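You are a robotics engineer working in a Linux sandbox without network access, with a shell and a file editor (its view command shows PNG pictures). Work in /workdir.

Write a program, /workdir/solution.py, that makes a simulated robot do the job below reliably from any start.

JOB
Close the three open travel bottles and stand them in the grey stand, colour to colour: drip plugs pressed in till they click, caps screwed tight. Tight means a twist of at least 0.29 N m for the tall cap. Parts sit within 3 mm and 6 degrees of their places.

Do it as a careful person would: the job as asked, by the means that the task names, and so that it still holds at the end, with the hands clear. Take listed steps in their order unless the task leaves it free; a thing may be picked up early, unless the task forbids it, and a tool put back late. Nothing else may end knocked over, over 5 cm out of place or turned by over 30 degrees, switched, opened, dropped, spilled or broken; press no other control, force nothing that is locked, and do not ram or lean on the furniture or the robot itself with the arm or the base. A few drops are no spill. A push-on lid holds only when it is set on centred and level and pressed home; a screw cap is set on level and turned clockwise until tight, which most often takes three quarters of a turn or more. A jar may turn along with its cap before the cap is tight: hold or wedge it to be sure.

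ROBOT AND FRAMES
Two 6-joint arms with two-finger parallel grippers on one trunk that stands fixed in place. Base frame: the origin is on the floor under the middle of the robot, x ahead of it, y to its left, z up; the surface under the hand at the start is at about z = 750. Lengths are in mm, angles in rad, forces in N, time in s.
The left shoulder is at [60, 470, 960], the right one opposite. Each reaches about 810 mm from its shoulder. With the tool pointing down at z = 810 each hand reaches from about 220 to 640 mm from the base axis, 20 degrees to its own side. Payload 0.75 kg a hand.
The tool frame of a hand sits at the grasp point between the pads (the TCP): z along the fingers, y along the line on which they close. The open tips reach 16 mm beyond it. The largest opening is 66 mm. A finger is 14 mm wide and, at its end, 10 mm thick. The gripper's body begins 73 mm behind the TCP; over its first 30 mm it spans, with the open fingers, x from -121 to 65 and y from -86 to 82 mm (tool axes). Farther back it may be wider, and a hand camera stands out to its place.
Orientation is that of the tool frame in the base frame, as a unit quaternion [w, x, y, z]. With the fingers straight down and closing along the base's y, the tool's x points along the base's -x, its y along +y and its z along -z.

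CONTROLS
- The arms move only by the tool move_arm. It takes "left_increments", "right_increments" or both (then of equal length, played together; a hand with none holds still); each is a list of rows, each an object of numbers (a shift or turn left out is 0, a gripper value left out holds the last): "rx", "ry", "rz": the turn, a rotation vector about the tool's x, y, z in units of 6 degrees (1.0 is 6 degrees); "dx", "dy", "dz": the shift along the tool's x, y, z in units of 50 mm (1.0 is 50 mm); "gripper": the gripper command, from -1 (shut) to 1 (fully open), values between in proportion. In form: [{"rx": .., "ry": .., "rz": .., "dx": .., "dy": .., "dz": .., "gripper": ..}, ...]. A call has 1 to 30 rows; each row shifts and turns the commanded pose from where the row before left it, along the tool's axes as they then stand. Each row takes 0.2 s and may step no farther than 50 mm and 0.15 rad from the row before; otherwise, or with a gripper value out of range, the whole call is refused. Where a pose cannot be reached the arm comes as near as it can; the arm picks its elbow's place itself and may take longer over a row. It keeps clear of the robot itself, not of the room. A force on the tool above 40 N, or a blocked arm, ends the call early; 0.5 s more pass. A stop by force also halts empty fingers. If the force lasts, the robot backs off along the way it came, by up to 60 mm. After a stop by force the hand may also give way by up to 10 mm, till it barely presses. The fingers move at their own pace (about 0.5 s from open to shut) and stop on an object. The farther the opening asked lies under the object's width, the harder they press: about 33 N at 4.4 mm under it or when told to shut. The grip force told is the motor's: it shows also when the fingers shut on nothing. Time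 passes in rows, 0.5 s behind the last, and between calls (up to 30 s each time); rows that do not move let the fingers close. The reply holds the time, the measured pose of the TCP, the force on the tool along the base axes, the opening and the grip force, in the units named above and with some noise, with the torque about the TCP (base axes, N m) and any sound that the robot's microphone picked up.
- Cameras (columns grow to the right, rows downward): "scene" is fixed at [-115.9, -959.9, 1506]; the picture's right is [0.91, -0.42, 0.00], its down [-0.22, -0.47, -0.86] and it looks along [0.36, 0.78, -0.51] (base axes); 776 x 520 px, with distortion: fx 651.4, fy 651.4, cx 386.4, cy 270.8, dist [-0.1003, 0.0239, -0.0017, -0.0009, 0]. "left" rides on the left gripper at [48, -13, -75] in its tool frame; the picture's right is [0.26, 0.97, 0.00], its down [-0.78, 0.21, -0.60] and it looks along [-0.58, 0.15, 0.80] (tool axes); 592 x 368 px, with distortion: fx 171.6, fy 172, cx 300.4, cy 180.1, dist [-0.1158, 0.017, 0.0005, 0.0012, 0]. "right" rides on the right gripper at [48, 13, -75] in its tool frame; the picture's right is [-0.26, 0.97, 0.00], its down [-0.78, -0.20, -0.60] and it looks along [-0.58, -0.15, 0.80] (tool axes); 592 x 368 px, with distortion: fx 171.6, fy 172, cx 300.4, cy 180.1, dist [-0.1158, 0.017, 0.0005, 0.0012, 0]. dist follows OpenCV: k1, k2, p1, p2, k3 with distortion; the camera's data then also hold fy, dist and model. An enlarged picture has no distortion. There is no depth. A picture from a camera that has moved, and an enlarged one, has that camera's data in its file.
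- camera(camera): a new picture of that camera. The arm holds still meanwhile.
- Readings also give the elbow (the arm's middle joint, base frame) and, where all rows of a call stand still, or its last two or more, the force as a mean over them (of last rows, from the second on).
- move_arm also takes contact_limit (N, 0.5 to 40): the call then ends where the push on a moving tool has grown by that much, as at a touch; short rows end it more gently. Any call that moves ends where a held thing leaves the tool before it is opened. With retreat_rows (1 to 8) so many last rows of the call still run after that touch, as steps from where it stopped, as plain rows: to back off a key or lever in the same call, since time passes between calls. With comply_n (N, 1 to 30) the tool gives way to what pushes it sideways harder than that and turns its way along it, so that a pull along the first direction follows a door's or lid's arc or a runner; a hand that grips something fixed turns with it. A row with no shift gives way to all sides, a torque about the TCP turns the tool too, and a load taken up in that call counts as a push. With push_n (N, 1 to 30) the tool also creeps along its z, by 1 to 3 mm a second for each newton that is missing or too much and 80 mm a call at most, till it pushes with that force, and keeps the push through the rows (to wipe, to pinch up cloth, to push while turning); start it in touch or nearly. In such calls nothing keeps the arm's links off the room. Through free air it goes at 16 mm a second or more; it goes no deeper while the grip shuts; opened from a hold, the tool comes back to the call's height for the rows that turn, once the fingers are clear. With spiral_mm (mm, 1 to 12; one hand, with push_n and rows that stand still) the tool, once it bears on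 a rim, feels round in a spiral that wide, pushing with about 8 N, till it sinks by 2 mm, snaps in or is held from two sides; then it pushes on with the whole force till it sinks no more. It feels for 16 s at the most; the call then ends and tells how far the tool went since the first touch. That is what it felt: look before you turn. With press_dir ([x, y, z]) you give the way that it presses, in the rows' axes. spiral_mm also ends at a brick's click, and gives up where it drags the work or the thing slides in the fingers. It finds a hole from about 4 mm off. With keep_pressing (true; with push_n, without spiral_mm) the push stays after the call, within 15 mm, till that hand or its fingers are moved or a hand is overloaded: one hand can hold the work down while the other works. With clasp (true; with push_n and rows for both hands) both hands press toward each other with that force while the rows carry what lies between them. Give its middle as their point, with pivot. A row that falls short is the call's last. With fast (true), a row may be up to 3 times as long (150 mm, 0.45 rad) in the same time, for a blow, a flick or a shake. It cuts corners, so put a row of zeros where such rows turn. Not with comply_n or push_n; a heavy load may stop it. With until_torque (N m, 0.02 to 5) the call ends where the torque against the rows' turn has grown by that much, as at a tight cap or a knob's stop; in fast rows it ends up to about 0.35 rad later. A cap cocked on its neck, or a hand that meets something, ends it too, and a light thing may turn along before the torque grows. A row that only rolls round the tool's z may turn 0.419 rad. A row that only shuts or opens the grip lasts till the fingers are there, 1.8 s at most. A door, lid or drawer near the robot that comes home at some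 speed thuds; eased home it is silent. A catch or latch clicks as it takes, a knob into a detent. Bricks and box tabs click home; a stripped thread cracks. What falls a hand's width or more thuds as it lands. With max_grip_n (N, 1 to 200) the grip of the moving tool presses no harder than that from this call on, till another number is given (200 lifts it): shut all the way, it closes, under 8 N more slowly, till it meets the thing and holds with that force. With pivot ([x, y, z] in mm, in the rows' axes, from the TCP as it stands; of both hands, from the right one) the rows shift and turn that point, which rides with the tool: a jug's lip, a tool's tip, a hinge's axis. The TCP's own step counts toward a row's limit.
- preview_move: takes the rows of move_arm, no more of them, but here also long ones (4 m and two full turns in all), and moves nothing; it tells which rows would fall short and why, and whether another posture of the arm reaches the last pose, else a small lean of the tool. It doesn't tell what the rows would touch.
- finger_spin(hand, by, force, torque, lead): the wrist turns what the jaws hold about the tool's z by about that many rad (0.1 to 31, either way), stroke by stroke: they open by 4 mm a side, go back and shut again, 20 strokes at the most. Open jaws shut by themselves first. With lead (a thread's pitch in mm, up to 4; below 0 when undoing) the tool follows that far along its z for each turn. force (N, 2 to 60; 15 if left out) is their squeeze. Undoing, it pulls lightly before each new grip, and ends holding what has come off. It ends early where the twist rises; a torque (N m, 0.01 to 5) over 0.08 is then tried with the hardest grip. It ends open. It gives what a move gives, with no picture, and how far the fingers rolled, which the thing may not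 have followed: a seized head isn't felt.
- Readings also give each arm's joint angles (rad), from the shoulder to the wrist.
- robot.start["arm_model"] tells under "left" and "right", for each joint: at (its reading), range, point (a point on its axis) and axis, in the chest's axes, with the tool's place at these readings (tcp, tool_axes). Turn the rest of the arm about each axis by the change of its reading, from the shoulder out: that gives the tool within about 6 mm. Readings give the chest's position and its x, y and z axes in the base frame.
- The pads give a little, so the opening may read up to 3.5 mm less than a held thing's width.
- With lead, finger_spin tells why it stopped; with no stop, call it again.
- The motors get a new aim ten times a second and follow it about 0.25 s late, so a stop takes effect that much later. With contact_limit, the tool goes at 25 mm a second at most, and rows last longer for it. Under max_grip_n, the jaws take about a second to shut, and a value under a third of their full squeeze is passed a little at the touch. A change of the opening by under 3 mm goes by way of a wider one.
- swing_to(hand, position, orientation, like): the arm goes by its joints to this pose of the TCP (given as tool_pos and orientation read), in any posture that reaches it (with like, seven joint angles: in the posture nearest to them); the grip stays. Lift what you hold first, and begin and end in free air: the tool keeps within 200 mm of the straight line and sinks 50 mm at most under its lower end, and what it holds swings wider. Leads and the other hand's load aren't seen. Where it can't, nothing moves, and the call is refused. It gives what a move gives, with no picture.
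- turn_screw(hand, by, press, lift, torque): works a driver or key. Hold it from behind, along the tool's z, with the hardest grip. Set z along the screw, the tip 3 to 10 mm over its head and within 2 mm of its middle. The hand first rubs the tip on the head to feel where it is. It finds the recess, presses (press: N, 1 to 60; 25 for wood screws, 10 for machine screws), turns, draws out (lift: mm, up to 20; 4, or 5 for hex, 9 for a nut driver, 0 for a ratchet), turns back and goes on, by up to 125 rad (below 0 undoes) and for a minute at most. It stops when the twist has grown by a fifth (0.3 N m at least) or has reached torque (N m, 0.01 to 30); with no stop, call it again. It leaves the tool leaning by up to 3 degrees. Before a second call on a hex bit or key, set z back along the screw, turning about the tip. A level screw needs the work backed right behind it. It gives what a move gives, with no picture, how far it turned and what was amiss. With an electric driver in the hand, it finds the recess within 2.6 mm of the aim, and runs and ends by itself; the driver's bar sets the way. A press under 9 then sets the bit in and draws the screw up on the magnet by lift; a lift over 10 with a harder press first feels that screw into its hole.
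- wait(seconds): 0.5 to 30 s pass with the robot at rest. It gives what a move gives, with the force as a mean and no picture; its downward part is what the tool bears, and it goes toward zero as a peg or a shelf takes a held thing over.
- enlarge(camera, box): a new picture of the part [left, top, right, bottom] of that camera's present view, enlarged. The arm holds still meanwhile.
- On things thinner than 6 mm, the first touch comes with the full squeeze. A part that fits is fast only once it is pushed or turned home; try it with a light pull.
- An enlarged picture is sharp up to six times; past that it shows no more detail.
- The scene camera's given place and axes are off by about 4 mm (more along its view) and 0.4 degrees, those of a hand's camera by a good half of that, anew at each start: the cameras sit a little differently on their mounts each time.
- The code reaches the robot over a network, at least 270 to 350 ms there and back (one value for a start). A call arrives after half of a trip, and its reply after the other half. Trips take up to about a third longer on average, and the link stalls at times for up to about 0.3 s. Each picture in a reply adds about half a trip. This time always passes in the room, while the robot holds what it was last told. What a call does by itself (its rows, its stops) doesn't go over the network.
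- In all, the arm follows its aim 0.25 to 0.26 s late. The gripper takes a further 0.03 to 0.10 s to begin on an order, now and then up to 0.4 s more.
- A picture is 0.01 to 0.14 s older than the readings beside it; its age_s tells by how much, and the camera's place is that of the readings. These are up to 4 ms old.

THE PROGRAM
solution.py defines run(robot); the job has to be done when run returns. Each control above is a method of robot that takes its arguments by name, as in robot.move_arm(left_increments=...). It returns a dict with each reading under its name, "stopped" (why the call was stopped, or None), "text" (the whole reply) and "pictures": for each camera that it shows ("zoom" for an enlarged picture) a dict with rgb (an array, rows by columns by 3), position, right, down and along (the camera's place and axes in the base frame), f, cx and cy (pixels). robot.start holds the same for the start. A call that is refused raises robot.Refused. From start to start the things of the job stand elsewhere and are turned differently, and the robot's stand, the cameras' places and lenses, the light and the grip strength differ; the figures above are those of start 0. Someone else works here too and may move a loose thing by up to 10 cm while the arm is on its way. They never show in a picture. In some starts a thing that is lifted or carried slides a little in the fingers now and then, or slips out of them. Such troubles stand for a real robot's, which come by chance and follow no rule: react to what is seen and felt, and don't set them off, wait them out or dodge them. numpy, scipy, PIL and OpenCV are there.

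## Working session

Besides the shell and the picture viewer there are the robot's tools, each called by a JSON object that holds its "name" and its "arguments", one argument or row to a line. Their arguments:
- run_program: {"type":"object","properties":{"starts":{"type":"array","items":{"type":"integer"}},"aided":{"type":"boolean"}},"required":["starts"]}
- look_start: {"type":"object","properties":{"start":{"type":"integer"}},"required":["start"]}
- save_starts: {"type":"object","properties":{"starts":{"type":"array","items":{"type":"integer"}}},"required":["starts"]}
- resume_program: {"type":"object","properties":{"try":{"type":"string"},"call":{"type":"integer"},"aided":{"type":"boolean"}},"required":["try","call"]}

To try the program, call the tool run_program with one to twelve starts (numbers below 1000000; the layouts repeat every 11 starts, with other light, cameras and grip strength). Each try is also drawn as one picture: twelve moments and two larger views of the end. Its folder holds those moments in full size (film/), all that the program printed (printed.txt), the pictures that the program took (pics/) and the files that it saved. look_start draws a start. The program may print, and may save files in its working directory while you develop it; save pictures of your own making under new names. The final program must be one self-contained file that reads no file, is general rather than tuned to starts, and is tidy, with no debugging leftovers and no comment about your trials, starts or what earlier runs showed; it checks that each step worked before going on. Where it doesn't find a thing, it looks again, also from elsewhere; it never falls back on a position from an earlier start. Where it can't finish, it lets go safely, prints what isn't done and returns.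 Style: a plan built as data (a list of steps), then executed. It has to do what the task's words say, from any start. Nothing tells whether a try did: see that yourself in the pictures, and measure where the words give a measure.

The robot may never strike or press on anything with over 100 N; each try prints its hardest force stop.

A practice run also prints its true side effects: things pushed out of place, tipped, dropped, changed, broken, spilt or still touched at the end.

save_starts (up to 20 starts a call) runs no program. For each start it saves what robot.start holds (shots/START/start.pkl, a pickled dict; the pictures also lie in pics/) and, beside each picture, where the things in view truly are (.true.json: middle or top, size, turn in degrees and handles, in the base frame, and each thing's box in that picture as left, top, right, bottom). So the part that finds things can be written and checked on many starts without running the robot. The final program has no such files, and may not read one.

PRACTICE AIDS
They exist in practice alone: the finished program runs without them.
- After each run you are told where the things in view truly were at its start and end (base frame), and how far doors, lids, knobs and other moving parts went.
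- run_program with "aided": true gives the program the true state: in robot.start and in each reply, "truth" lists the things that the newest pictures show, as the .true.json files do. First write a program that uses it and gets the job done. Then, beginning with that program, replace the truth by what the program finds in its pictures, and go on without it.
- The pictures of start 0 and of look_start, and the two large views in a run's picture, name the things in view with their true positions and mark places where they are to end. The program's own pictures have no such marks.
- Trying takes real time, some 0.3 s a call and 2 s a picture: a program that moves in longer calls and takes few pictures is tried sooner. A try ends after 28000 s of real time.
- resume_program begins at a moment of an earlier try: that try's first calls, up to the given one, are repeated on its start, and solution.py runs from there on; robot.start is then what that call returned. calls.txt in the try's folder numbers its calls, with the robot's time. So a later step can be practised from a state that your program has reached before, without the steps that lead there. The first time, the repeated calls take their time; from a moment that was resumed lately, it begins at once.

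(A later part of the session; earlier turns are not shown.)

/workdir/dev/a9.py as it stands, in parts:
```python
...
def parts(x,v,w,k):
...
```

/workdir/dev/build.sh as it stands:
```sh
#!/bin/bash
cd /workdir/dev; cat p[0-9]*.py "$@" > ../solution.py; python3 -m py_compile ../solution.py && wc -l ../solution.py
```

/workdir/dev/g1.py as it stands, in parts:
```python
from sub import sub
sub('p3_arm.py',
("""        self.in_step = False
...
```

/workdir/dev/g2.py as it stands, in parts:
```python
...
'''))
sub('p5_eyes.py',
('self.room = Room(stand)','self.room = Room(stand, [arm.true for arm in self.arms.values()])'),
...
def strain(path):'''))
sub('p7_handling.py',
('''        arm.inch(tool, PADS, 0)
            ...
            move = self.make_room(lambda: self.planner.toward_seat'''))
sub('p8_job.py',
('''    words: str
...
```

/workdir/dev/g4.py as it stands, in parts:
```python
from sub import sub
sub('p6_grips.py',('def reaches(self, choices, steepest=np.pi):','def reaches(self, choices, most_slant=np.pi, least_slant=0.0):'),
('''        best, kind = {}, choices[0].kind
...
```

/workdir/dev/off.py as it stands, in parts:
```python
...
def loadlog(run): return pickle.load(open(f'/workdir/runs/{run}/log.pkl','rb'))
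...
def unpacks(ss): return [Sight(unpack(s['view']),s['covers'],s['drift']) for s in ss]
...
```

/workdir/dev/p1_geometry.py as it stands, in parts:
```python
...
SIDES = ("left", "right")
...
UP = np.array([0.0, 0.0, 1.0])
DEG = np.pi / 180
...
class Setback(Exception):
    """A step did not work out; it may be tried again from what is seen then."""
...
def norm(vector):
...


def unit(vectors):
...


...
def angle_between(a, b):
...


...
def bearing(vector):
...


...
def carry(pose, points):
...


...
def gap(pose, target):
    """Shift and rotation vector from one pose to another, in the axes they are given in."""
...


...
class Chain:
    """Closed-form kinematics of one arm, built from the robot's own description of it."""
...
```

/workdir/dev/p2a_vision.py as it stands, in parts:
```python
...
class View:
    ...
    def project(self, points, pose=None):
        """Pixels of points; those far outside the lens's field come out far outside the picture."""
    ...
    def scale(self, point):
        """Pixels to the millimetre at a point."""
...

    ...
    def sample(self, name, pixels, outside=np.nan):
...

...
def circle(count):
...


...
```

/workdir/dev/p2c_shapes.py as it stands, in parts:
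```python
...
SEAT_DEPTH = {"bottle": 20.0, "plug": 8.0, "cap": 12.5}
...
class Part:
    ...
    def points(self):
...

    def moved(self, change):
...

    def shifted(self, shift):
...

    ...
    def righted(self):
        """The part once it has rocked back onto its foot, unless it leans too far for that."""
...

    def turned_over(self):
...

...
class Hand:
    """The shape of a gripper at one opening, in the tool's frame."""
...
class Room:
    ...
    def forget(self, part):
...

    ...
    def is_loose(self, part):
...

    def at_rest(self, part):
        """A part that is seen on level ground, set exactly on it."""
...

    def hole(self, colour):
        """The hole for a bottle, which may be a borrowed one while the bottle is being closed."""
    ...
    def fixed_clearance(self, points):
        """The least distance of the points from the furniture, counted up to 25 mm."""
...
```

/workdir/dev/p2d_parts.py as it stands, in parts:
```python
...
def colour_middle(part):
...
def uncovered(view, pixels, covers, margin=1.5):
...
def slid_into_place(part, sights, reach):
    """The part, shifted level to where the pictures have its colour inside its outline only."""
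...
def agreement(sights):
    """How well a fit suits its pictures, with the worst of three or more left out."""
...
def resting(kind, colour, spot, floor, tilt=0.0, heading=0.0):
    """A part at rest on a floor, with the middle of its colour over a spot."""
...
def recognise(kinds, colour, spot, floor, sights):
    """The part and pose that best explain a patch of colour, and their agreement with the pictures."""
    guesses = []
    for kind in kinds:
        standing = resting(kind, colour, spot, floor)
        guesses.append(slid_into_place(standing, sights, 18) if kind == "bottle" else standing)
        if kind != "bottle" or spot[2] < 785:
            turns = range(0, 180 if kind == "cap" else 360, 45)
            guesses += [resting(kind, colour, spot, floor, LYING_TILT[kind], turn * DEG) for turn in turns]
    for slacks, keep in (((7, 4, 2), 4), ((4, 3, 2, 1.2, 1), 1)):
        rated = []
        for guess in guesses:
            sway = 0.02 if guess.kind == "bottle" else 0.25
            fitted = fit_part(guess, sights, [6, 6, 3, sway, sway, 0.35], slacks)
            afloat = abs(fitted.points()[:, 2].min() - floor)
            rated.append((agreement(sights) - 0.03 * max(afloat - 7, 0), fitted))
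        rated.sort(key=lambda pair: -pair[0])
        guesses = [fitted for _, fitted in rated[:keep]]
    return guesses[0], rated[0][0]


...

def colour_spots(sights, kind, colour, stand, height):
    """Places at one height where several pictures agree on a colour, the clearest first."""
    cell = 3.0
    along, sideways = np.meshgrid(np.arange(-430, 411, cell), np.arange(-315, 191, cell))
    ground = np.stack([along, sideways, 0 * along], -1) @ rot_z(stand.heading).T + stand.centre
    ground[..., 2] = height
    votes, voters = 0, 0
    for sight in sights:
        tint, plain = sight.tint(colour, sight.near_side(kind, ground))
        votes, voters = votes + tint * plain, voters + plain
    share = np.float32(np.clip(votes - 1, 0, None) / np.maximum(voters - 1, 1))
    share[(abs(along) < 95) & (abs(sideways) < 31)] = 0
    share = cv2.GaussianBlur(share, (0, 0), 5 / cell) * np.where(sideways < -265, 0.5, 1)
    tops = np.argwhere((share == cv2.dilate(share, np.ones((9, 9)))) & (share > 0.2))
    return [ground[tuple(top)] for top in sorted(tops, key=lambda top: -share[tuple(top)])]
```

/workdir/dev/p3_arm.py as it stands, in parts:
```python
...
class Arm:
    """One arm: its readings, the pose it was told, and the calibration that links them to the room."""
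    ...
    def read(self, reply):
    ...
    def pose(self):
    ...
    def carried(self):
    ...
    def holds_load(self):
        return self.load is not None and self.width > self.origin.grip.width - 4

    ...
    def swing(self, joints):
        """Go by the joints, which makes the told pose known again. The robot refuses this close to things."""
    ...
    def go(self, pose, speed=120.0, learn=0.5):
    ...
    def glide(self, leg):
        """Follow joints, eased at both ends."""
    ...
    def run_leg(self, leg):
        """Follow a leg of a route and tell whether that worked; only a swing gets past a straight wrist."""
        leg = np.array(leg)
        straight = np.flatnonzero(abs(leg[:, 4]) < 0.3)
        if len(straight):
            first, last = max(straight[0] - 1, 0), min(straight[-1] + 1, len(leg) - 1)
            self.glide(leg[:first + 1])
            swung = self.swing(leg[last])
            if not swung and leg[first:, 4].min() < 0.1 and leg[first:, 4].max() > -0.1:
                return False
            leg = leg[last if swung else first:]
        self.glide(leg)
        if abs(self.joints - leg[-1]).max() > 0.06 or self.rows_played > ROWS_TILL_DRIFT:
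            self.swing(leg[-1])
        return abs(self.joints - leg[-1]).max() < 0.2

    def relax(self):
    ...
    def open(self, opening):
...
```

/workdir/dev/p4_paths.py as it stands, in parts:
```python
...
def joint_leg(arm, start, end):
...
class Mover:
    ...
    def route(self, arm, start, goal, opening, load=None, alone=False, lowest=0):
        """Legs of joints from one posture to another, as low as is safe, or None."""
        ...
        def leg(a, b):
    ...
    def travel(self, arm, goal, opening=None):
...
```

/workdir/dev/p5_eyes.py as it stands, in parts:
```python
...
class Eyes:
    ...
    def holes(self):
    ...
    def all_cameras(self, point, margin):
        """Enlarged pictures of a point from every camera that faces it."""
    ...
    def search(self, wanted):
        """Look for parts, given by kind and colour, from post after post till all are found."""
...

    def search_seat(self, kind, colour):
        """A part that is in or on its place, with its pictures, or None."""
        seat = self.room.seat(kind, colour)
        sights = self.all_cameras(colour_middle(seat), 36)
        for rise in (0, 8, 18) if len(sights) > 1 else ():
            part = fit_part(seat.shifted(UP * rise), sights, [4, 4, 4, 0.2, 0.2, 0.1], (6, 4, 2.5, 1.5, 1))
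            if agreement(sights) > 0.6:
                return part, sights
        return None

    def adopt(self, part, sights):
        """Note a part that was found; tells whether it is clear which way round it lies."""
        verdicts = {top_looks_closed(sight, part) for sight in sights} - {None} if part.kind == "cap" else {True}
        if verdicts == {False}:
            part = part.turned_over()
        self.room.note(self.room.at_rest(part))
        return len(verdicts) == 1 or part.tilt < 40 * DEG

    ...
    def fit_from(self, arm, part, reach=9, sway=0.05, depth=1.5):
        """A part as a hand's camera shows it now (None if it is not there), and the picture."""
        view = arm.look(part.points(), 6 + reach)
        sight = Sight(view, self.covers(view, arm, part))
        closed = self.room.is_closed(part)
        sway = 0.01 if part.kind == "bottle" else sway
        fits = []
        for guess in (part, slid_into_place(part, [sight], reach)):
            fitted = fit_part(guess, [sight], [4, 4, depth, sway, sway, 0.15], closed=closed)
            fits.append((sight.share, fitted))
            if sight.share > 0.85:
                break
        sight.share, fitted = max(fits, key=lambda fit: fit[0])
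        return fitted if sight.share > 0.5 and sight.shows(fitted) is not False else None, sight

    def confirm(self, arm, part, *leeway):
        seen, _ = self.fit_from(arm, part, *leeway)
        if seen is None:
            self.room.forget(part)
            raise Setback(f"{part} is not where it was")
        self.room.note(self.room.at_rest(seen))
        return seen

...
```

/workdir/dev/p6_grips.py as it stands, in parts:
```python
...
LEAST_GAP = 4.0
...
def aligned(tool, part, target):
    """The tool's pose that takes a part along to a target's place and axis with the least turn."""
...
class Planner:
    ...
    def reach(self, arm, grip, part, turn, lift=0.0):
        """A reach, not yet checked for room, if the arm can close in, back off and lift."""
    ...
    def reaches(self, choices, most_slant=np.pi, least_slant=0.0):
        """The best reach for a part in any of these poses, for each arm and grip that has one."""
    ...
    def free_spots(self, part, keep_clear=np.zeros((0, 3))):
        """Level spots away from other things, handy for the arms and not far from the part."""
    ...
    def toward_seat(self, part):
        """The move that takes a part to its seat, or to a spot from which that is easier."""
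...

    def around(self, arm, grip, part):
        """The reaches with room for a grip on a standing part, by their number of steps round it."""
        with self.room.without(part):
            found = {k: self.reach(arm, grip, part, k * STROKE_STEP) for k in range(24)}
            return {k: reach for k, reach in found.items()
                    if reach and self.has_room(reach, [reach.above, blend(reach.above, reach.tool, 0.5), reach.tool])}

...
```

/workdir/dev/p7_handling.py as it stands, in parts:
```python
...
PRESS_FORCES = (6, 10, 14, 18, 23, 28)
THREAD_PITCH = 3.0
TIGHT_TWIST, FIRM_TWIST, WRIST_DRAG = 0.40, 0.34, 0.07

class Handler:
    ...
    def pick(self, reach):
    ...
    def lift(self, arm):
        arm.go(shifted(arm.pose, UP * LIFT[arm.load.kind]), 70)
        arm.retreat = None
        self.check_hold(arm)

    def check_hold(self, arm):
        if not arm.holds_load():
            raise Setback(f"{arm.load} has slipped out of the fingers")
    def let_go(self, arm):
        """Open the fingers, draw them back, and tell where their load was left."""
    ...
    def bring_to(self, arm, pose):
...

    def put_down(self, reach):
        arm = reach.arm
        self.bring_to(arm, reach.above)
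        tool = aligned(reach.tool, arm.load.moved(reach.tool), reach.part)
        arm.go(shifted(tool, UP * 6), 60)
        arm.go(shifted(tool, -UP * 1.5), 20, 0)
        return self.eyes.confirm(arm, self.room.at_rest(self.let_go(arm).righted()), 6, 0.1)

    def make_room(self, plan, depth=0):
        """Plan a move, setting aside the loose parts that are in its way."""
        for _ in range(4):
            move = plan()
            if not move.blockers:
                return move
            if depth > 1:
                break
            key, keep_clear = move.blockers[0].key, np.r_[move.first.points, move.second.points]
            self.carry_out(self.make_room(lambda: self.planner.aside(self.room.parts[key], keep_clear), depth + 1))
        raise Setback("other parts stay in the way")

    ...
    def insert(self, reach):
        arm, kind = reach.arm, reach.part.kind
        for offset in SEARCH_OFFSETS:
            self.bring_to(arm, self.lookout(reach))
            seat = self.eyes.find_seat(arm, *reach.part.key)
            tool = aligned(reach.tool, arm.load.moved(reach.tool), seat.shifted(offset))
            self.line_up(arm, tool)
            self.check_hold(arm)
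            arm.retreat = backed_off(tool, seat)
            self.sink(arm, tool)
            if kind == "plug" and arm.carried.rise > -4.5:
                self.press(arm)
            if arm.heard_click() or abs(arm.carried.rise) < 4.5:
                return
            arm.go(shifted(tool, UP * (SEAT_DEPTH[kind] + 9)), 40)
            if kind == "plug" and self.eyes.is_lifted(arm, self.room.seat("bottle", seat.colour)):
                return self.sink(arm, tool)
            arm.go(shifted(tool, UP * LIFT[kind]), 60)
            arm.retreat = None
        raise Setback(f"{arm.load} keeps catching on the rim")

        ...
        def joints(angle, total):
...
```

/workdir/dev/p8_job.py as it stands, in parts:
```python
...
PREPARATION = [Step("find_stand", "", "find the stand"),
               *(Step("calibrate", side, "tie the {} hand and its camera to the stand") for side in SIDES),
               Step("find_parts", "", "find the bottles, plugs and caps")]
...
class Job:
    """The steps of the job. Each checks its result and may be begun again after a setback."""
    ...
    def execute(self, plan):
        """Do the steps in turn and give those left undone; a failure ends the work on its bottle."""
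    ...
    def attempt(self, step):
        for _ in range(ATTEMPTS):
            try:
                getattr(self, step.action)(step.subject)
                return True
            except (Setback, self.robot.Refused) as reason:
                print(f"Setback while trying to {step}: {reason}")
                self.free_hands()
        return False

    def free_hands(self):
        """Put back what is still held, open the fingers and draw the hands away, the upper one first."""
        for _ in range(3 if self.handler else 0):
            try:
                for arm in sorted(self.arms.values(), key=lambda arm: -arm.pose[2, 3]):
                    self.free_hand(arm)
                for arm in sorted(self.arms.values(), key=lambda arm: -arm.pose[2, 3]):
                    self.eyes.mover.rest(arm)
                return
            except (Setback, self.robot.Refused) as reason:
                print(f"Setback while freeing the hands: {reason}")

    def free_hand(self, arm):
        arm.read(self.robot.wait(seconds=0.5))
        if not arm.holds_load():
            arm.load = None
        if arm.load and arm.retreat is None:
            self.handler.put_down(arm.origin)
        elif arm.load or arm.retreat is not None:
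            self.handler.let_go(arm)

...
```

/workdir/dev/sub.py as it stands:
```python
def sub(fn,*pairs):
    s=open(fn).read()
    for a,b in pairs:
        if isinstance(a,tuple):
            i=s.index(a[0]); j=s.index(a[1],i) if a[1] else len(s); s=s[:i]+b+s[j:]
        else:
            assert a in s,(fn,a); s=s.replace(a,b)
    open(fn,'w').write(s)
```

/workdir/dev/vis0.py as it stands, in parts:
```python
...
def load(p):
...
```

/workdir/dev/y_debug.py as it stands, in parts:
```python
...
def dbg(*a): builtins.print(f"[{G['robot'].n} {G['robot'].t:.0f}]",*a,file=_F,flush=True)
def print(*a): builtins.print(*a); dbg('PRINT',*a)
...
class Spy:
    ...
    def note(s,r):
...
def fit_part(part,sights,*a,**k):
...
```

```bash
cd /workdir/dev; cat off.py | head -40; cat d1.py | head -60; cat > j1.py <<'E'
exec(open('d1.py').read().split("def sim")[0])
import glob,re
arms={k:Arm(r,k) for k in SIDES}
for d in sorted(glob.glob('/workdir/runs/01[45]_*')):
    L=None
    for l in open(d+'/debug.txt'):
        m=re.match(r'\[(\d+) \d+\]\s+swing (.) (ok|REFUSED) \d+ d ([\d.]+) .*\] the',l)
        if m and float(m[4])>0.2 and m[3]=='ok':
            L=L or [e for e in pickle.load(open(d+'/log.pkl','rb')) if e['tag']=='follow']
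            side='left' if m[2]=='l' else 'right'; c=int(m[1]); F=[e for e in L if e['side']==side]
            a=[e for e in F if e['call']<c][-1]; b=[e for e in F if e['call']>c][0]
            A,B=(arms[side].told.pose(e['joints'])[:3,:3] for e in (a,b))
            print(d[-11:],c,'ok',a['call'],b['call'],b['n'],'tilt %.2f z %.2f'%(angle_between(A[2],B[2]),angle_between(A[:,2],B[:,2])),a['joints'].round(2).tolist(),b['joints'].round(2).tolist())
        m=re.search(r"REFUSED swing_to.*'like': array\((.*?)\)\} (.*)",l)
        if m:
            like=np.array(eval(m[1]))[Chain.JOINTS]; qs=eval(m[2]); k=int(np.argmin([abs(np.array(q)[:3]-like[:3]).max() for q in qs])); side=SIDES[k]
            A,B=(arms[side].told.pose(np.array(q))[:3,:3] for q in (qs[k],like))
            print(d[-11:],'REFUSED tilt %.2f z %.2f'%(angle_between(A[2],B[2]),angle_between(A[:,2],B[:,2])))
E
python3 j1.py
```

```text
import glob,pickle,json,time,sys
for _f in sorted(glob.glob('/workdir/dev/p[0-9]*.py')): exec(compile(open(_f).read(),_f,'exec'))
from PIL import Image
np.set_printoptions(suppress=True,precision=2,linewidth=200)
def mkview(d):
    T=d['told']; pic=dict(rgb=d['rgb'],f=d['focal'][0],fy=d['focal'][1],cx=d['middle'][0],cy=d['middle'][1],dist=d['dist'],position=T[:3,3],right=T[:3,0],down=T[:3,1],along=T[:3,2])
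    v=View(pic); v.pose=d['pose']; v.tool=d['tool']; v.raw=d['rgb']; v.d=d; return v
def loadlog(run): return pickle.load(open(f'/workdir/runs/{run}/log.pkl','rb'))
def sheet(ims,cols,scale=1.0,out='/workdir/pics/a.png'):
    w=max(i.shape[1] for i in ims);h=max(i.shape[0] for i in ims); rows=(len(ims)+cols-1)//cols
    W=np.zeros((h*rows,w*cols,3),np.uint8)
    for k,i in enumerate(ims): W[h*(k//cols):h*(k//cols)+i.shape[0],w*(k%cols):w*(k%cols)+i.shape[1]]=i
    if scale!=1: W=cv2.resize(W,None,fx=scale,fy=scale,interpolation=cv2.INTER_AREA)
    Image.fromarray(W).save(out)
def dots(im,px,col=(255,255,0),r=1):
    for p in np.reshape(px,(-1,2)):
        if np.isfinite(p).all() and abs(p).max()<5000: cv2.circle(im,(int(p[0]*8),int(p[1]*8)),int(r*8),col,-1,cv2.LINE_AA,3)
def bright(im,g=0.55): return (255*(im/255.)**g).astype(np.uint8)
def unpack(d):
    d=dict(d); d['rgb']=cv2.imdecode(d['jpg'],1); return mkview(d)
def unpacks(ss): return [Sight(unpack(s['view']),s['covers'],s['drift']) for s in ss]
def draw(view,part,im=None,col=(255,255,0)):
    im=bright(view.raw,.75).copy() if im is None else im
    px=band_outline(view,part)[1] if part.kind=='bottle' else outline(view,[carry(part.pose,s) for s in solids_of(part.kind)])[1]
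    if part.kind=='bottle': dots(im,view.project(carry(part.pose,circle(24)*MOUTH[1]+UP*MOUTH[0])),(255,0,0))
    dots(im,px,col); return im
def fitsize(im,w=592): return cv2.resize(im,(w,int(im.shape[0]*w/im.shape[1])),interpolation=cv2.INTER_AREA)
exec(open('off.py').read())
class Fake: pass
def layout(s,chains,rng=None):
    seen=[]
    for f in glob.glob(f'../shots/{s}/pics/*.true.json')+glob.glob(f'../shots/{s+11}/pics/*.true.json'):
        d=json.load(open(f)); d=d if isinstance(d,list) else d.get('things',d)
        for t in d:
            if not any(u['name']==t['name'] and norm(np.subtract(u['centre'],t['centre']))<5 for u in seen): seen.append(t)
    st=[t for t in seen if t['name']=='bottle stand'][0]
    room=Room(Stand(np.array(st['centre'][:2]+[STAND_Z],float),np.pi/2),chains); room.surveyed=True
    for kind,name in (('bottle','banded'),('plug','drip plug'),('cap','tall cap')):
        ts=sorted([t for t in seen if name in t['name']],key=lambda t:t['name']+str(t['centre']))
        cols=list(COLOURS) if rng is None else list(rng.permutation(COLOURS))
        for t,c in zip(ts,cols):
            if kind=='bottle': c=t['name'].split('-')[0]
            az=(t['yaw']-90)*DEG if rng is None else rng.uniform(0,7)
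            ctr=np.array(t['centre'],float); p=resting(kind,str(c),ctr,room.level_at(ctr),t['tilt']*DEG,az)
            p=p.shifted((ctr-(p.points().min(0)+p.points().max(0))/2)*[1,1,t['tilt'] not in(0,90,117)])
            room.note(p)
    return room
r=Fake(); r.start=pickle.load(open('../shots/0/start.pkl','rb'))
def desc(m):
    a,b=m.first,m.second
    return f"{a.arm.side[0]} g{a.grip.slant/DEG:.0f}{'f' if a.grip.pose[1,1]<0 else ''} lean{np.arccos(-a.tool[2,2])/DEG:.0f} c{a.cost:.1f}+{b.cost:.1f}"
def sim(s,rng=None):
    arms={k:Arm(r,k) for k in SIDES}; room=layout(s,[a.true for a in arms.values()],rng)
    if rng is not None:
        sh=frame(rot_z(rng.uniform(-3,3)*DEG),np.r_[rng.uniform(-25,25,2),0])
        for a in arms.values(): a.true.base=sh@a.true.base
    for a in arms.values(): a.joints=a.rest.copy()
    M=Mover(arms,room); P=Planner(M); out=[]
    def do(m):
        a=m.first.arm; M.other(a).joints=M.other(a).rest
        q=a.solve(backed_off(m.first.tool,m.first.part))
        if M.route(a,a.joints,q,max(a.width,m.first.grip.opening)) is None: out.append('NOROUTE')
        a.width=m.first.grip.opening; room.note(m.second.part.righted()); a.joints=a.solve(backed_off(m.second.tool,m.second.part))
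    def mk(plan,depth=0):
        for _ in range(4):
            m=plan()
            if not m.blockers: return m
            if depth>1: break
            key,kc=m.blockers[0].key,np.r_[m.first.points,m.second.points]
            sh=mk(lambda:P.aside(room.parts[key],kc),depth+1); out.append(f'ASIDE {key} {desc(sh)}'); do(sh)
        raise Setback('stay')
    holder=max(arms.values(),key=lambda a:a.distance_to(room.stand.centre))
    for c in sorted(COLOURS,key=lambda c:-holder.distance_to(room.stand.hole(c))):
        d=holder.distance_to(room.stand.hole(c)); out.append(f'd{d:.0f}')
        if d>FARTHEST_HOLD and c!='pink': room.borrowed[c]='pink'
        try:
            for kind in PROFILES:
                for _ in range(6):
                    t0=time.process_time(); m=mk(lambda:P.toward_seat(room.parts[kind,c])); do(m)
                    out.append(f"{kind[0]}{'*' if m.first.part.tilt>1 else ''}: {desc(m)}"+(f' STOP t{m.second.part.tilt/DEG:.0f}' if room.is_loose(m.second.part) else '')+f' {time.process_time()-t0:.0f}s')
                    if not room.is_loose(m.second.part): break
            t0=time.process_time(); m=mk(lambda:P.screwing(room.parts['bottle',c],room.parts['cap',c])); h,w=m.first.arm,m.second.arm
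            w.joints=w.rest; ok=M.route(h,h.joints,h.solve(m.first.above),50) is not None; h.joints=h.solve(m.first.tool); h.width=34
            ok2=M.route(w,w.joints,w.solve(m.second.above),50) is not None
            out.append(f"SCREW {desc(m)} hd{bearing(m.first.tool[:3,2])/DEG:.0f} q5 {h.joints[4]:.2f} w{m.second.grip.slant/DEG:.0f} sw{m.sweep/DEG:.0f} {'' if ok and ok2 else 'NOROUTE'}"); h.joints=h.rest; w.joints=w.rest
            if room.borrowed:
                room.borrowed.clear(); room.parts.pop(('plug',c)); room.parts.pop(('cap',c))
014_start14 247 ok 246 248 6 tilt 0.83 z 0.81 [0.9, 0.41, 1.78, -0.07, 0.39, -0.15] [0.78, 0.19, 2.37, 0.0, -0.8, -0.0]
014_start14 256 ok 255 257 16 tilt 1.64 z 1.58 [0.85, 0.39, 2.1, -0.02, -0.31, -0.09] [1.09, 0.75, 0.98, -0.18, 2.06, -0.35]
014_start15 473 ok 472 474 7 tilt 0.03 z 0.54 [0.76, 1.01, 0.97, -0.36, 0.32, 0.39] [0.88, 0.83, 1.03, 0.68, 0.55, -0.89]
014_start18 341 ok 340 342 10 tilt 0.01 z 0.50 [0.72, 1.07, 0.97, 0.91, -0.25, -0.83] [0.89, 0.76, 1.58, -0.32, -0.47, 0.25]
014_start21 119 ok 118 120 4 tilt 0.03 z 0.49 [1.01, 0.77, 1.22, -0.95, 0.33, 1.1] [1.07, 1.05, 0.68, 0.38, 0.49, -0.5]
015_start23 615 ok 613 616 16 tilt 1.63 z 1.62 [0.24, 0.24, 2.36, -0.01, -0.34, -0.04] [0.19, 0.84, 1.06, 0.11, 1.97, 0.19]
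015_start25 REFUSED tilt 1.01 z 0.44
015_start25 406 ok 405 409 5 tilt 0.49 z 0.24 [0.43, -0.04, 2.17, -0.1, 0.32, -0.36] [0.31, 0.49, 2.26, 0.01, -0.55, 0.11]
015_start25 408 ok 405 409 5 tilt 0.49 z 0.24 [0.43, -0.04, 2.17, -0.1, 0.32, -0.36] [0.31, 0.49, 2.26, 0.01, -0.55, 0.11]
015_start26 443 ok 442 444 5 tilt 0.73 z 0.57 [0.81, 0.56, 1.54, 0.07, 0.31, 0.48] [0.7, 0.32, 2.2, -0.08, -0.68, 0.07]
015_start26 640 ok 639 641 14 tilt 1.38 z 1.29 [0.74, 0.4, 1.99, -0.03, -0.32, 0.22] [0.95, 0.88, 0.66, 0.28, 1.76, 1.15]
015_start26 REFUSED tilt 0.46 z 0.60
015_start26 REFUSED tilt 0.43 z 0.52
015_start26 REFUSED tilt 0.18 z 0.21
015_start29 369 ok 368 370 10 tilt 0.02 z 0.50 [0.71, 1.08, 0.96, 0.93, -0.23, -0.83] [0.89, 0.77, 1.58, -0.32, -0.47, 0.24]
015_start29 646 ok 645 647 15 tilt 1.64 z 1.59 [0.76, 0.12, 2.45, -0.44, -0.35, 0.31] [0.7, 0.78, 1.17, 0.14, 1.92, 0.17]
015_start36 177 ok 175 178 15 tilt 1.62 z 1.59 [0.35, 0.19, 2.44, 0.01, -0.33, 0.02] [0.29, 0.75, 1.24, 0.22, 1.91, 0.25]
015_start36 REFUSED tilt 0.95 z 0.44
015_start36 423 ok 422 426 5 tilt 0.51 z 0.26 [0.43, -0.03, 2.15, -0.11, 0.35, -0.35] [0.31, 0.5, 2.26, 0.01, -0.55, 0.11]
015_start36 425 ok 422 426 5 tilt 0.51 z 0.26 [0.43, -0.03, 2.15, -0.11, 0.35, -0.35] [0.31, 0.5, 2.26, 0.01, -0.55, 0.11]
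015_start40 348 ok 347 349 10 tilt 0.01 z 0.50 [0.71, 1.07, 0.98, 0.94, -0.23, -0.85] [0.89, 0.76, 1.57, -0.32, -0.46, 0.25]
015_start40 635 ok 633 636 14 tilt 1.64 z 1.45 [0.71, 0.24, 2.36, 0.07, -0.35, -0.04] [0.97, 0.78, 1.17, -0.39, 1.82, -0.57]
015_start42 REFUSED tilt 0.29 z 0.28
015_start42 REFUSED tilt 0.06 z 0.06
015_start42 REFUSED tilt 0.09 z 0.14
015_start42 REFUSED tilt 0.31 z 0.31
015_start42 REFUSED tilt 0.01 z 0.03
015_start42 REFUSED tilt 0.11 z 0.14
015_start42 REFUSED tilt 1.17 z 0.54
015_start42 REFUSED tilt 0.21 z 0.22
015_start42 REFUSED tilt 0.21 z 0.21
015_start42 REFUSED tilt 1.07 z 0.66
015_start42 REFUSED tilt 0.93 z 0.53
015_start42 REFUSED tilt 0.87 z 0.45
```

```bash
cd /workdir/dev; cat i6.py; echo ----; cat i5.py | head -40; ls -la *.pkl
```

```text
exec(open('i5.py').read().split("Q.sort")[0])
def ring2(im,r,s): p=(C*r+16+s)*2; return map_coordinates(im,[p[:,1],p[:,0]],order=1)
for d,ro,ri in((0,12.6,10.8),(0.5,12.6,10.8),(0.9,12.6,10.8),(0,12.3,10.5),(0.5,12.3,10.5),(0.5,12.6,10.0),(0.9,12.6,10.0),(0,12.0,10.0),(0.5,12.0,10.0)):
    W=[]
    for e in Q:
        L=np.log(e['rgb'].astype(np.float32).mean(-1)+15); ok=(ring(e['free']*1.,12.6)>.9)&(ring(e['free']*1.,10.6)>.9)
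        W.append(min(np.median(abs(ring2(L,ro,s)-ring2(L,ri,s))[ok]) for s in np.r_[circle(8)[:,:2]*d,[[0,0]]]))
    W=np.array(W)*1000; op=np.array([e['w']>0.12 for e in Q]); f=np.array([e['f'] for e in Q])
    print(d,ro,ri,'closed',np.sort(W[~op])[-6:].round(),'open',np.sort(W[op])[:6].round(),'| f>.45',np.sort(W[~op&(f>.45)])[-3:].round(),np.sort(W[op&(f>.45)])[:3].round())
----
from off import *
R=pickle.load(open('ends.pkl','rb'))
C=circle(48)[:,:2]
def ring(im,r): p=(C*r+16)*2; return map_coordinates(im,[p[:,1],p[:,0]],order=1)
Q=[]
for e in R:
    if e['f']<0.3: continue
    L=np.log(e['rgb'].astype(np.float32).mean(-1)+15); ok=(ring(e['free']*1.,12.6)>.9)&(ring(e['free']*1.,10.6)>.9)
    if ok.mean()<0.6: continue
    a,b,c=ring(L,12.6),ring(L,10.8),ring(L,9.0)
    e['v']=np.median((abs(a-b)-abs(b-c))[ok]); e['w']=np.median(abs(a-b)[ok]); e['s']=np.median((a-b)[ok]); Q.append(e)
Q.sort(key=lambda e:e['w'])
print(len(Q),(np.percentile([e['w'] for e in Q],[10,50,60,70,75,80,85,90,95])*1000).round())
sel=Q[-150:-30]
ims=[]
for e in sel:
    im=cv2.resize(bright(e['rgb'],.7),(110,110)); cv2.putText(im,f"{e['w']*1000:.0f} {e['v']*1000:.0f} {e['s']*1000:.0f}",(2,12),0,0.42,(255,255,255),1); cv2.putText(im,f"{e['run'][-2:]} {e['call']} f{e['f']*10:.0f} s{e['scale']:.0f}",(2,106),0,0.38,(255,255,0),1); ims.append(im)
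sheet(ims,12)
-rw-r--r-- 1 agent agent    15190 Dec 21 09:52 cal0.pkl
-rw-r--r-- 1 agent agent    11216 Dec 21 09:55 cal_004_start1.pkl
-rw-r--r-- 1 agent agent    11797 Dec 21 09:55 cal_004_start16.pkl
-rw-r--r-- 1 agent agent    11216 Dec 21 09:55 cal_004_start2.pkl
-rw-r--r-- 1 agent agent    11215 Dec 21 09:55 cal_004_start9.pkl
-rw-r--r-- 1 agent agent 46120694 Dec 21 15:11 caps.pkl
-rw-r--r-- 1 agent agent 13155536 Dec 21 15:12 ends.pkl
```

```bash
cd /workdir/dev; mkdir -p old/v15 && cp p[0-9]*.py y_debug.py old/v15/; cat > e1.py <<'E'
from sub import sub
sub('p2d_parts.py',
(("    for slacks, keep in (((7, 4, 2), 4)","def colour_spots"),'''    for slacks, keep in (((7, 4, 2), 4), ((4, 3, 2, 1.2, 1), 1), ((1.2, 1), 1)):
        rated = []
        for guess in guesses:
            sway = 0.02 if guess.kind == "bottle" else 0.25
            fitted = fit_part(guess, sights, [6, 6, 3, sway, sway, 0.35], slacks)
            afloat = abs(fitted.points()[:, 2].min() - floor)
            rated.append((agreement(sights) - 0.03 * max(afloat - 7, 0), fitted))
        rated.sort(key=lambda pair: -pair[0])
        guesses = [fitted for _, fitted in rated[:keep]]
    return guesses[0], rated[0][0]


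def is_right_way_round(sight, cap):
    """Whether the end of a cap that a picture shows suits its pose, or None if that is unclear.

    At the open end the rim stands out from the hollow beside it; the closed end is even.
    """
    view = sight.view
    facing = unit(view.eye - cap.middle) @ cap.axis
    end = cap.middle + cap.axis * np.sign(facing) * cap.length / 2
    ring = circle(48) @ cap.pose[:3, :3].T
    rim, inside = (view.project(end + ring * radius, sight.fitted_pose) for radius in (12.2, 10.2))
    plain = uncovered(view, rim, sight.covers) & uncovered(view, inside, sight.covers)
    if abs(facing) < 0.3 or sight.share < 0.6 or plain.mean() < 0.6 or view.scale(end) < 1.5:
        return None
    ratio = (view.sample("light", rim[plain]) + 15) / (view.sample("light", inside[plain]) + 15)
    contrast = np.median(abs(np.log(ratio)))
    return None if 0.045 < contrast < 0.08 else bool((contrast < 0.06) == (facing > 0))


'''))
sub('p5_eyes.py',
("top_looks_closed","is_right_way_round"),
('''        seen, _ = self.fit_from(arm, part, *leeway)
        if seen is None:
            self.room.forget(part)
            raise Setback(f"{part} is not where it was")
''','''        seen, sight = self.fit_from(arm, part, *leeway)
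        if seen is None:
            self.room.forget(part)
            raise Setback(f"{part} is not where it was")
        if part.kind == "cap" and self.room.is_loose(part) and is_right_way_round(sight, seen) is False:
            self.room.note(self.room.at_rest(seen.turned_over()))
            raise Setback(f"{part} has its opening at the other end")
'''),
('''        fits = []
        for guess in (part, slid_into_place(part, [sight], reach)):
            fitted = fit_part(guess, [sight], [4, 4, depth, sway, sway, 0.15], closed=closed)
            fits.append((sight.share, fitted))
            if sight.share > 0.85:
                break
        sight.share, fitted = max(fits, key=lambda fit: fit[0])
''','''        fits = []
        for guess in (part, slid_into_place(part, [sight], reach)):
            fitted = fit_part(guess, [sight], [4, 4, depth, sway, sway, 0.15], closed=closed)
            fits.append((sight.share, fitted))
            if sight.share > 0.85:
                break
        sight.share, fitted = max(fits, key=lambda fit: fit[0])
'''),
(("    def search_seat","    def adopt"),'''    def search_seat(self, kind, colour):
        """A part that is in or on its place, or a bottle in any hole, with its pictures; or None."""
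        seats = [self.room.seat(kind, colour)]
        if kind == "bottle":
            seats += [seats[0].shifted(hole - self.room.hole(colour)) for hole in self.holes()
                      if norm(hole - self.room.hole(colour)) > 1]
        for seat in seats:
            sights = self.all_cameras(colour_middle(seat), 36)
            for rise in (0, 8, 18) if len(sights) > 1 else ():
                part = fit_part(seat.shifted(UP * rise), sights, [4, 4, 4, 0.2, 0.2, 0.1], (6, 4, 2.5, 1.5, 1),
                                closed=colour in self.room.plugged)
                if agreement(sights) > 0.6:
                    return part, sights
        return None

'''))
sub('p3_arm.py',
("self.width > self.origin.grip.width - 4","abs(self.width - self.origin.grip.width) < 4"),
('''        return abs(self.joints - leg[-1]).max() < 0.2
''','''        leeway = 0.2 if abs(leg[-1, 4]) > 0.2 else 1.0
        miss = gap(self.pose, self.true.pose(leg[-1]))
        return abs(self.joints - leg[-1]).max() < leeway and norm(miss[:3]) < 25 and norm(miss[3:]) < 0.15
'''))
sub('p7_handling.py',
(("    def put_down","    def make_room"),'''    def put_down(self, reach):
        """Set the load on the table; it is straightened only if that leaves the hand room."""
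        arm = reach.arm
        self.bring_to(arm, reach.above)
        held, skin = arm.load.moved(reach.tool), Hand(arm.side, reach.grip.opening).skin
        tool = aligned(reach.tool, held, reach.part)
        before, after = (self.room.fixed_clearance(carry(pose, skin)) for pose in (reach.tool, tool))
        if after < min(before, LEAST_GAP) - 1:
            tool = shifted(reach.tool, UP * max(0, reach.part.points()[:, 2].min() - held.points()[:, 2].min()))
        arm.go(shifted(tool, UP * 14), 60)
        arm.retreat = reach.above
        arm.go(shifted(tool, UP * 5), 30)
        arm.go(shifted(tool, -UP * 1.5), 20, 0)
        return self.eyes.confirm(arm, self.room.at_rest(self.let_go(arm).righted()), 6, 0.1)

'''),
('''            arm.go(shifted(tool, UP * (SEAT_DEPTH[kind] + 9)), 40)
''','''            on_nozzle = kind == "cap" and arm.carried.rise > NOZZLE_RISE
            arm.go(shifted(arm.pose, UP * 12) if on_nozzle else shifted(tool, UP * (SEAT_DEPTH[kind] + 9)), 40)
'''),
('''            arm.retreat = None
        raise Setback(f"{arm.load} keeps''','''            arm.retreat = None
            if on_nozzle:
                self.room.note(self.put_down(arm.origin).turned_over())
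                raise Setback(f"{seat} has its opening at the other end")
        raise Setback(f"{arm.load} keeps'''),
("THREAD_PITCH = 3.0","THREAD_PITCH = 3.0\nNOZZLE_RISE = 19.0"))
E
python3 e1.py; cat > j2.py <<'E'
from off import *
import collections
# verdicts of the new classifier on all logged cap views, by scale
n=collections.Counter(); bad=[]
for run in sorted(glob.glob('/workdir/runs/01[345]_*')):
    for e in loadlog(run.split('/')[-1]):
        if e['tag']=='rec' and e['kind']=='cap' and e['score']>0.6 and e['truth'] and norm(e['mid']-e['truth']['centre'])<8:
            ss=unpacks(e['sights']); p=fit_part(Part('cap',e['colour'],e['pose']),ss,[6,6,3,.25,.25,.35],(1.2,1))
            vs=[is_right_way_round(s,p) for s in ss]
            print(run[-11:],e['colour'],'tilt %.0f true %.0f az %.0f yaw %.0f'%(p.tilt/DEG,e['truth']['tilt'],bearing(p.axis)/DEG,e['truth']['yaw']),vs,[round(s.view.scale(p.middle),1) for s in ss]) if p.tilt>0.7 or False in vs else None
E
python3 j2.py
```

```text
/013_start0 green tilt 90 true 90 az 88 yaw -2 [False, None, None] [4.8, 2.7, 3.6]
/013_start0 green tilt 90 true 90 az 159 yaw -111 [None, None] [2.8, 3.8]
/013_start0 green tilt 89 true 90 az 160 yaw -110 [None, None] [2.8, 3.9]
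/013_start5 blue tilt 89 true 89 az -5 yaw 88 [True, None, True] [2.0, 2.0, 3.6]
014_start15 green tilt 90 true 90 az 171 yaw 82 [None, None] [3.5, 3.3]
014_start15 pink tilt 91 true 90 az 9 yaw -80 [None, None, None] [4.9, 4.9, 3.6]
015_start26 green tilt 90 true 90 az -8 yaw 82 [None, None] [3.6, 3.1]
015_start26 pink tilt 90 true 90 az 10 yaw -80 [False, None, None] [5.1, 4.6, 3.4]
```

```bash
cd /workdir/dev; cat > z_cross.py <<'E'

def _run(robot):
    job=Job(robot); job.execute(PREPARATION); H=job.handler
    move=H.planner.toward_seat(job.room.parts['cap','pink']); arm=move.first.arm
    H.pick(move.first); H.lift(arm); H.mover.travel(arm,arm.rest)
    base=np.array([0.0,-0.15,1.9,0,0,0])
    def Q(q4,q5,q6): return base+[0,0,0,q4,q5,q6]
    def to(q):
        if q[4]*arm.joints[4]<0:
            s=np.sign(arm.joints[4]); arm.glide(np.array(joint_leg(arm,arm.joints,Q(0,.33*s,0)))); dbg('   back',arm.swing(Q(0,-.33*s,0)))
        arm.glide(np.array(joint_leg(arm,arm.joints,q))); arm.swing(q)
    dbg('z',arm.true.pose(Q(0,.33,0))[:3,3],arm.true.pose(Q(0,-.33,0))[:3,3])
    tests=[((0,.33,0),(0,-.33,0)),((.8,.33,-.8),(.8,-.33,-.8)),((0,.33,0),(0,-.33,.3)),((0,.33,0),(0,-.33,.6)),((0,.33,0),(0,-.33,1.0)),
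           ((0,.33,0),(.3,-.33,-.3)),((0,.33,0),(.6,-.33,-.6)),((0,.33,0),(.6,-.33,0)),((.8,.33,-.8),(-.8,-.33,.8)),((0,.5,0),(0,-.5,0))]
    for a,b in tests:
        to(Q(*a)); ok=arm.swing(Q(*b)); dbg('TEST swing',a,b,ok,arm.joints.round(2).tolist(),arm.width)
    for a,b in tests:
        to(Q(*a))
        try: arm.glide(np.array(joint_leg(arm,arm.joints,Q(*b))))
        except Setback as e: dbg(e)
        dbg('TEST rows',a,b,arm.joints.round(2).tolist(),arm.width,arm.reply['text'][:200] if abs(arm.joints-Q(*b)).max()>.1 else '')
E
cat > j3.py <<'E'
exec(open('d1.py').read().split("def sim")[0])
a=Arm(r,'left')
for q5 in(.5,.33,-.33,-.5): print(a.true.pose(np.array([0,-.15,1.9,0,q5,0]))[:3,3])
print(a.true.hand,a.true.limits)
E
python3 j3.py; ./build.sh y_debug.py z_cross.py
```

```text
[ 524.69  469.9  1086.53]
[ 543.68  469.9  1114.64]
[ 566.75  469.9  1242.02]
[ 558.83  469.9  1274.99]
199.74526277236214 [[-3.05  3.05]
 [-1.82  1.22]
 [ 0.03  3.11]
 [-3.05  3.05]
 [-1.83  2.2 ]
 [-3.05  3.05]]
2597 ../solution.py
```

{"name": "run_program", "arguments": {
  "starts": [8],
  "aided": true
}}

```text
start 8: the program ran to its end; ended at 396 s after 203 calls; force stops 0; side effects: ts cap pink is still touched; picture: runs/016_start8/film.png
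truly, at the start (base frame, mm): blue-banded bottle middle [496.0, 173.0, 802.0], turned -158.0 degrees; pink-banded bottle middle [587.0, -118.0, 796.0], turned 1.0 degrees; green-banded bottle middle [331.0, 264.0, 796.0], turned 8.0 degrees; drip plug middle [312.0, -137.0, 767.0], turned 0.0 degrees; tall cap middle [324.0, -4.0, 772.0], turned -61.0 degrees; drip plug middle [517.0, -296.0, 761.0], turned 75.0 degrees; tall cap middle [536.0, 61.0, 772.0], turned 56.0 degrees; drip plug middle [519.0, -75.0, 767.0], turned 125.0 degrees; tall cap middle [314.0, -184.0, 772.0], turned -105.0 degrees; bottle stand middle [398.0, -11.0, 769.0], turned -90.0 degrees; bottle board middle [433.0, -21.0, 758.0], turned -90.0 degrees; lens box middle [358.0, 485.0, 759.0], turned -86.0 degrees; wipes box middle [463.0, 480.0, 758.0], turned -95.0 degrees
truly, at the end (base frame, mm): blue-banded bottle middle [496.0, 173.0, 802.0], turned -158.0 degrees; pink-banded bottle middle [587.0, -118.0, 796.0], turned 1.0 degrees; green-banded bottle middle [331.0, 264.0, 796.0], turned 8.0 degrees; drip plug middle [312.0, -137.0, 767.0], turned 0.0 degrees; tall cap middle [324.0, -4.0, 772.0], turned -61.0 degrees; drip plug middle [517.0, -296.0, 761.0], turned 75.0 degrees; tall cap middle [570.0, 475.0, 1275.0], turned 92.0 degrees; drip plug middle [519.0, -75.0, 767.0], turned 125.0 degrees; tall cap middle [314.0, -184.0, 772.0], turned -105.0 degrees; bottle brush middle [428.0, -545.0, 812.0], turned -90.0 degrees; washed cap middle [361.0, -485.0, 767.0], turned -90.0 degrees; washed cap middle [361.0, -545.0, 767.0], turned -90.0 degrees; short peg middle [468.0, -500.0, 780.0], turned -90.0 degrees; washed cap middle [361.0, -605.0, 767.0], turned -90.0 degrees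; short peg middle [468.0, -590.0, 780.0], turned -90.0 degrees; peg board middle [453.0, -545.0, 764.0], turned -90.0 degrees
```

```bash
cd /workdir/runs; grep "TEST\|back\|PRINT" 016_start8/debug.txt | cut -c1-250
```

```text
[112 221] TEST swing (0, 0.33, 0) (0, -0.33, 0) True [-0.0, -0.15, 1.9, -0.01, -0.33, 0.01] 27.7
[114 225]    back True
[117 230] TEST swing (0.8, 0.33, -0.8) (0.8, -0.33, -0.8) True [-0.0, -0.15, 1.9, 0.8, -0.33, -0.8] 27.7
[119 235]    back True
[122 240] TEST swing (0, 0.33, 0) (0, -0.33, 0.3) True [-0.0, -0.15, 1.9, 0.02, -0.33, 0.29] 27.7
[124 244]    back True
[127 248] TEST swing (0, 0.33, 0) (0, -0.33, 0.6) True [-0.0, -0.15, 1.9, -0.01, -0.33, 0.61] 27.7
[129 253]    back True
[132 257] TEST swing (0, 0.33, 0) (0, -0.33, 1.0) True [-0.0, -0.15, 1.9, -0.0, -0.33, 1.0] 27.7
[134 262]    back True
[137 267] TEST swing (0, 0.33, 0) (0.3, -0.33, -0.3) True [-0.0, -0.15, 1.9, 0.29, -0.33, -0.29] 27.7
[139 271]    back True
[142 275] TEST swing (0, 0.33, 0) (0.6, -0.33, -0.6) True [0.0, -0.15, 1.9, 0.61, -0.33, -0.61] 27.7
[144 280]    back True
[146 283] TEST swing (0, 0.33, 0) (0.6, -0.33, 0) False [-0.0, -0.15, 1.9, -0.01, 0.33, 0.01] 27.7
[148 287] TEST swing (0.8, 0.33, -0.8) (-0.8, -0.33, 0.8) False [-0.0, -0.15, 1.9, 0.8, 0.32, -0.8] 27.7
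[151 294] TEST swing (0, 0.5, 0) (0, -0.5, 0) True [-0.0, -0.15, 1.9, 0.02, -0.5, -0.01] 27.7
[153 298]    back True
[156 303] TEST rows (0, 0.33, 0) (0, -0.33, 0) [-0.0, -0.15, 1.9, 0.02, -0.33, -0.01] 27.7 
[158 306]    back True
[161 313] TEST rows (0.8, 0.33, -0.8) (0.8, -0.33, -0.8) [-0.0, -0.15, 1.9, 0.8, -0.32, -0.8] 27.7 
[163 318]    back True
[166 323] TEST rows (0, 0.33, 0) (0, -0.33, 0.3) [0.0, -0.15, 1.91, 0.02, -0.33, 0.28] 27.7 
[168 327]    back True
[171 332] TEST rows (0, 0.33, 0) (0, -0.33, 0.6) [-0.0, -0.15, 1.9, 0.03, -0.32, 0.59] 27.7 
[173 337]    back True
[176 342] TEST rows (0, 0.33, 0) (0, -0.33, 1.0) [-0.0, -0.15, 1.9, -0.01, -0.33, 1.02] 27.7 
[178 348]    back True
[181 353] TEST rows (0, 0.33, 0) (0.3, -0.33, -0.3) [0.0, -0.15, 1.9, 0.32, -0.33, -0.32] 27.7 
[183 357]    back True
[186 363] TEST rows (0, 0.33, 0) (0.6, -0.33, -0.6) [0.0, -0.15, 1.9, 0.62, -0.33, -0.61] 27.7 
[188 367]    back True
[191 372] TEST rows (0, 0.33, 0) (0.6, -0.33, 0) [-0.0, -0.15, 1.9, 0.6, -0.33, 0.0] 27.7 
[193 377]    back True
[196 384] TEST rows (0.8, 0.33, -0.8) (-0.8, -0.33, 0.8) [0.0, -0.15, 1.9, -0.82, -0.33, 0.82] 27.7 
[198 389]    back True
[201 395] TEST rows (0, 0.5, 0) (0, -0.5, 0) [-0.0, -0.15, 1.9, 0.01, -0.49, -0.0] 27.7 
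```

```bash
cd /workdir/dev; cat > e2.py <<'E'
from sub import sub
sub('p3_arm.py',
('''that worked; only a swing gets past a straight wrist."""''','''that worked; a straight wrist is best passed by a swing."""'''),
('''            swung = self.swing(leg[last])
            if not swung and leg[first:, 4].min() < 0.1 and leg[first:, 4].max() > -0.1:
                return False
            leg = leg[last if swung else first:]
''','''            leg = leg[last if self.swing(leg[last]) else first:]
'''))
sub('p6_grips.py',
('''    def around(self, arm, grip, part):''','''    def parking(self, arm):
        """A reach that leaves an arm's load on a free spot, posed as it was before it was taken."""
        grip, part = arm.origin.grip, arm.origin.part
        for spot in self.free_spots(arm.carried)[:8]:
            stops = [resting(*part.key, spot, spot[2], part.tilt, bearing(way)) for way in circle(8)]
            reach = self.reaches(stops, grip.slant + DEG, grip.slant).get((arm, grip))
            if reach and not reach.blockers and (
                    self.mover.route(arm, arm.joints, reach.joints, arm.width, arm.load) is not None):
                return reach
        raise Setback(f"there is no place to put {part} down")

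    def around(self, arm, grip, part):'''))
sub('p8_job.py',
('''            try:
                getattr(self, step.action)''','''            try:
                if any(arm.load for arm in self.arms.values()):
                    raise Setback("a hand is not free")
                getattr(self, step.action)'''),
('''        for _ in range(3 if self.handler else 0):
            try:
                for arm in sorted(self.arms.values(), key=lambda arm: -arm.pose[2, 3]):
                    self.free_hand(arm)
''','''        for elsewhere in (False, True, True) if self.handler else ():
            try:
                for arm in sorted(self.arms.values(), key=lambda arm: -arm.pose[2, 3]):
                    self.free_hand(arm, elsewhere)
'''),
("def free_hand(self, arm):","def free_hand(self, arm, elsewhere):"),
("self.handler.put_down(arm.origin)","self.handler.put_down(self.handler.planner.parking(arm) if elsewhere else arm.origin)"))
E
python3 e2.py; ./build.sh y_debug.py
```

```text
2586 ../solution.py
```

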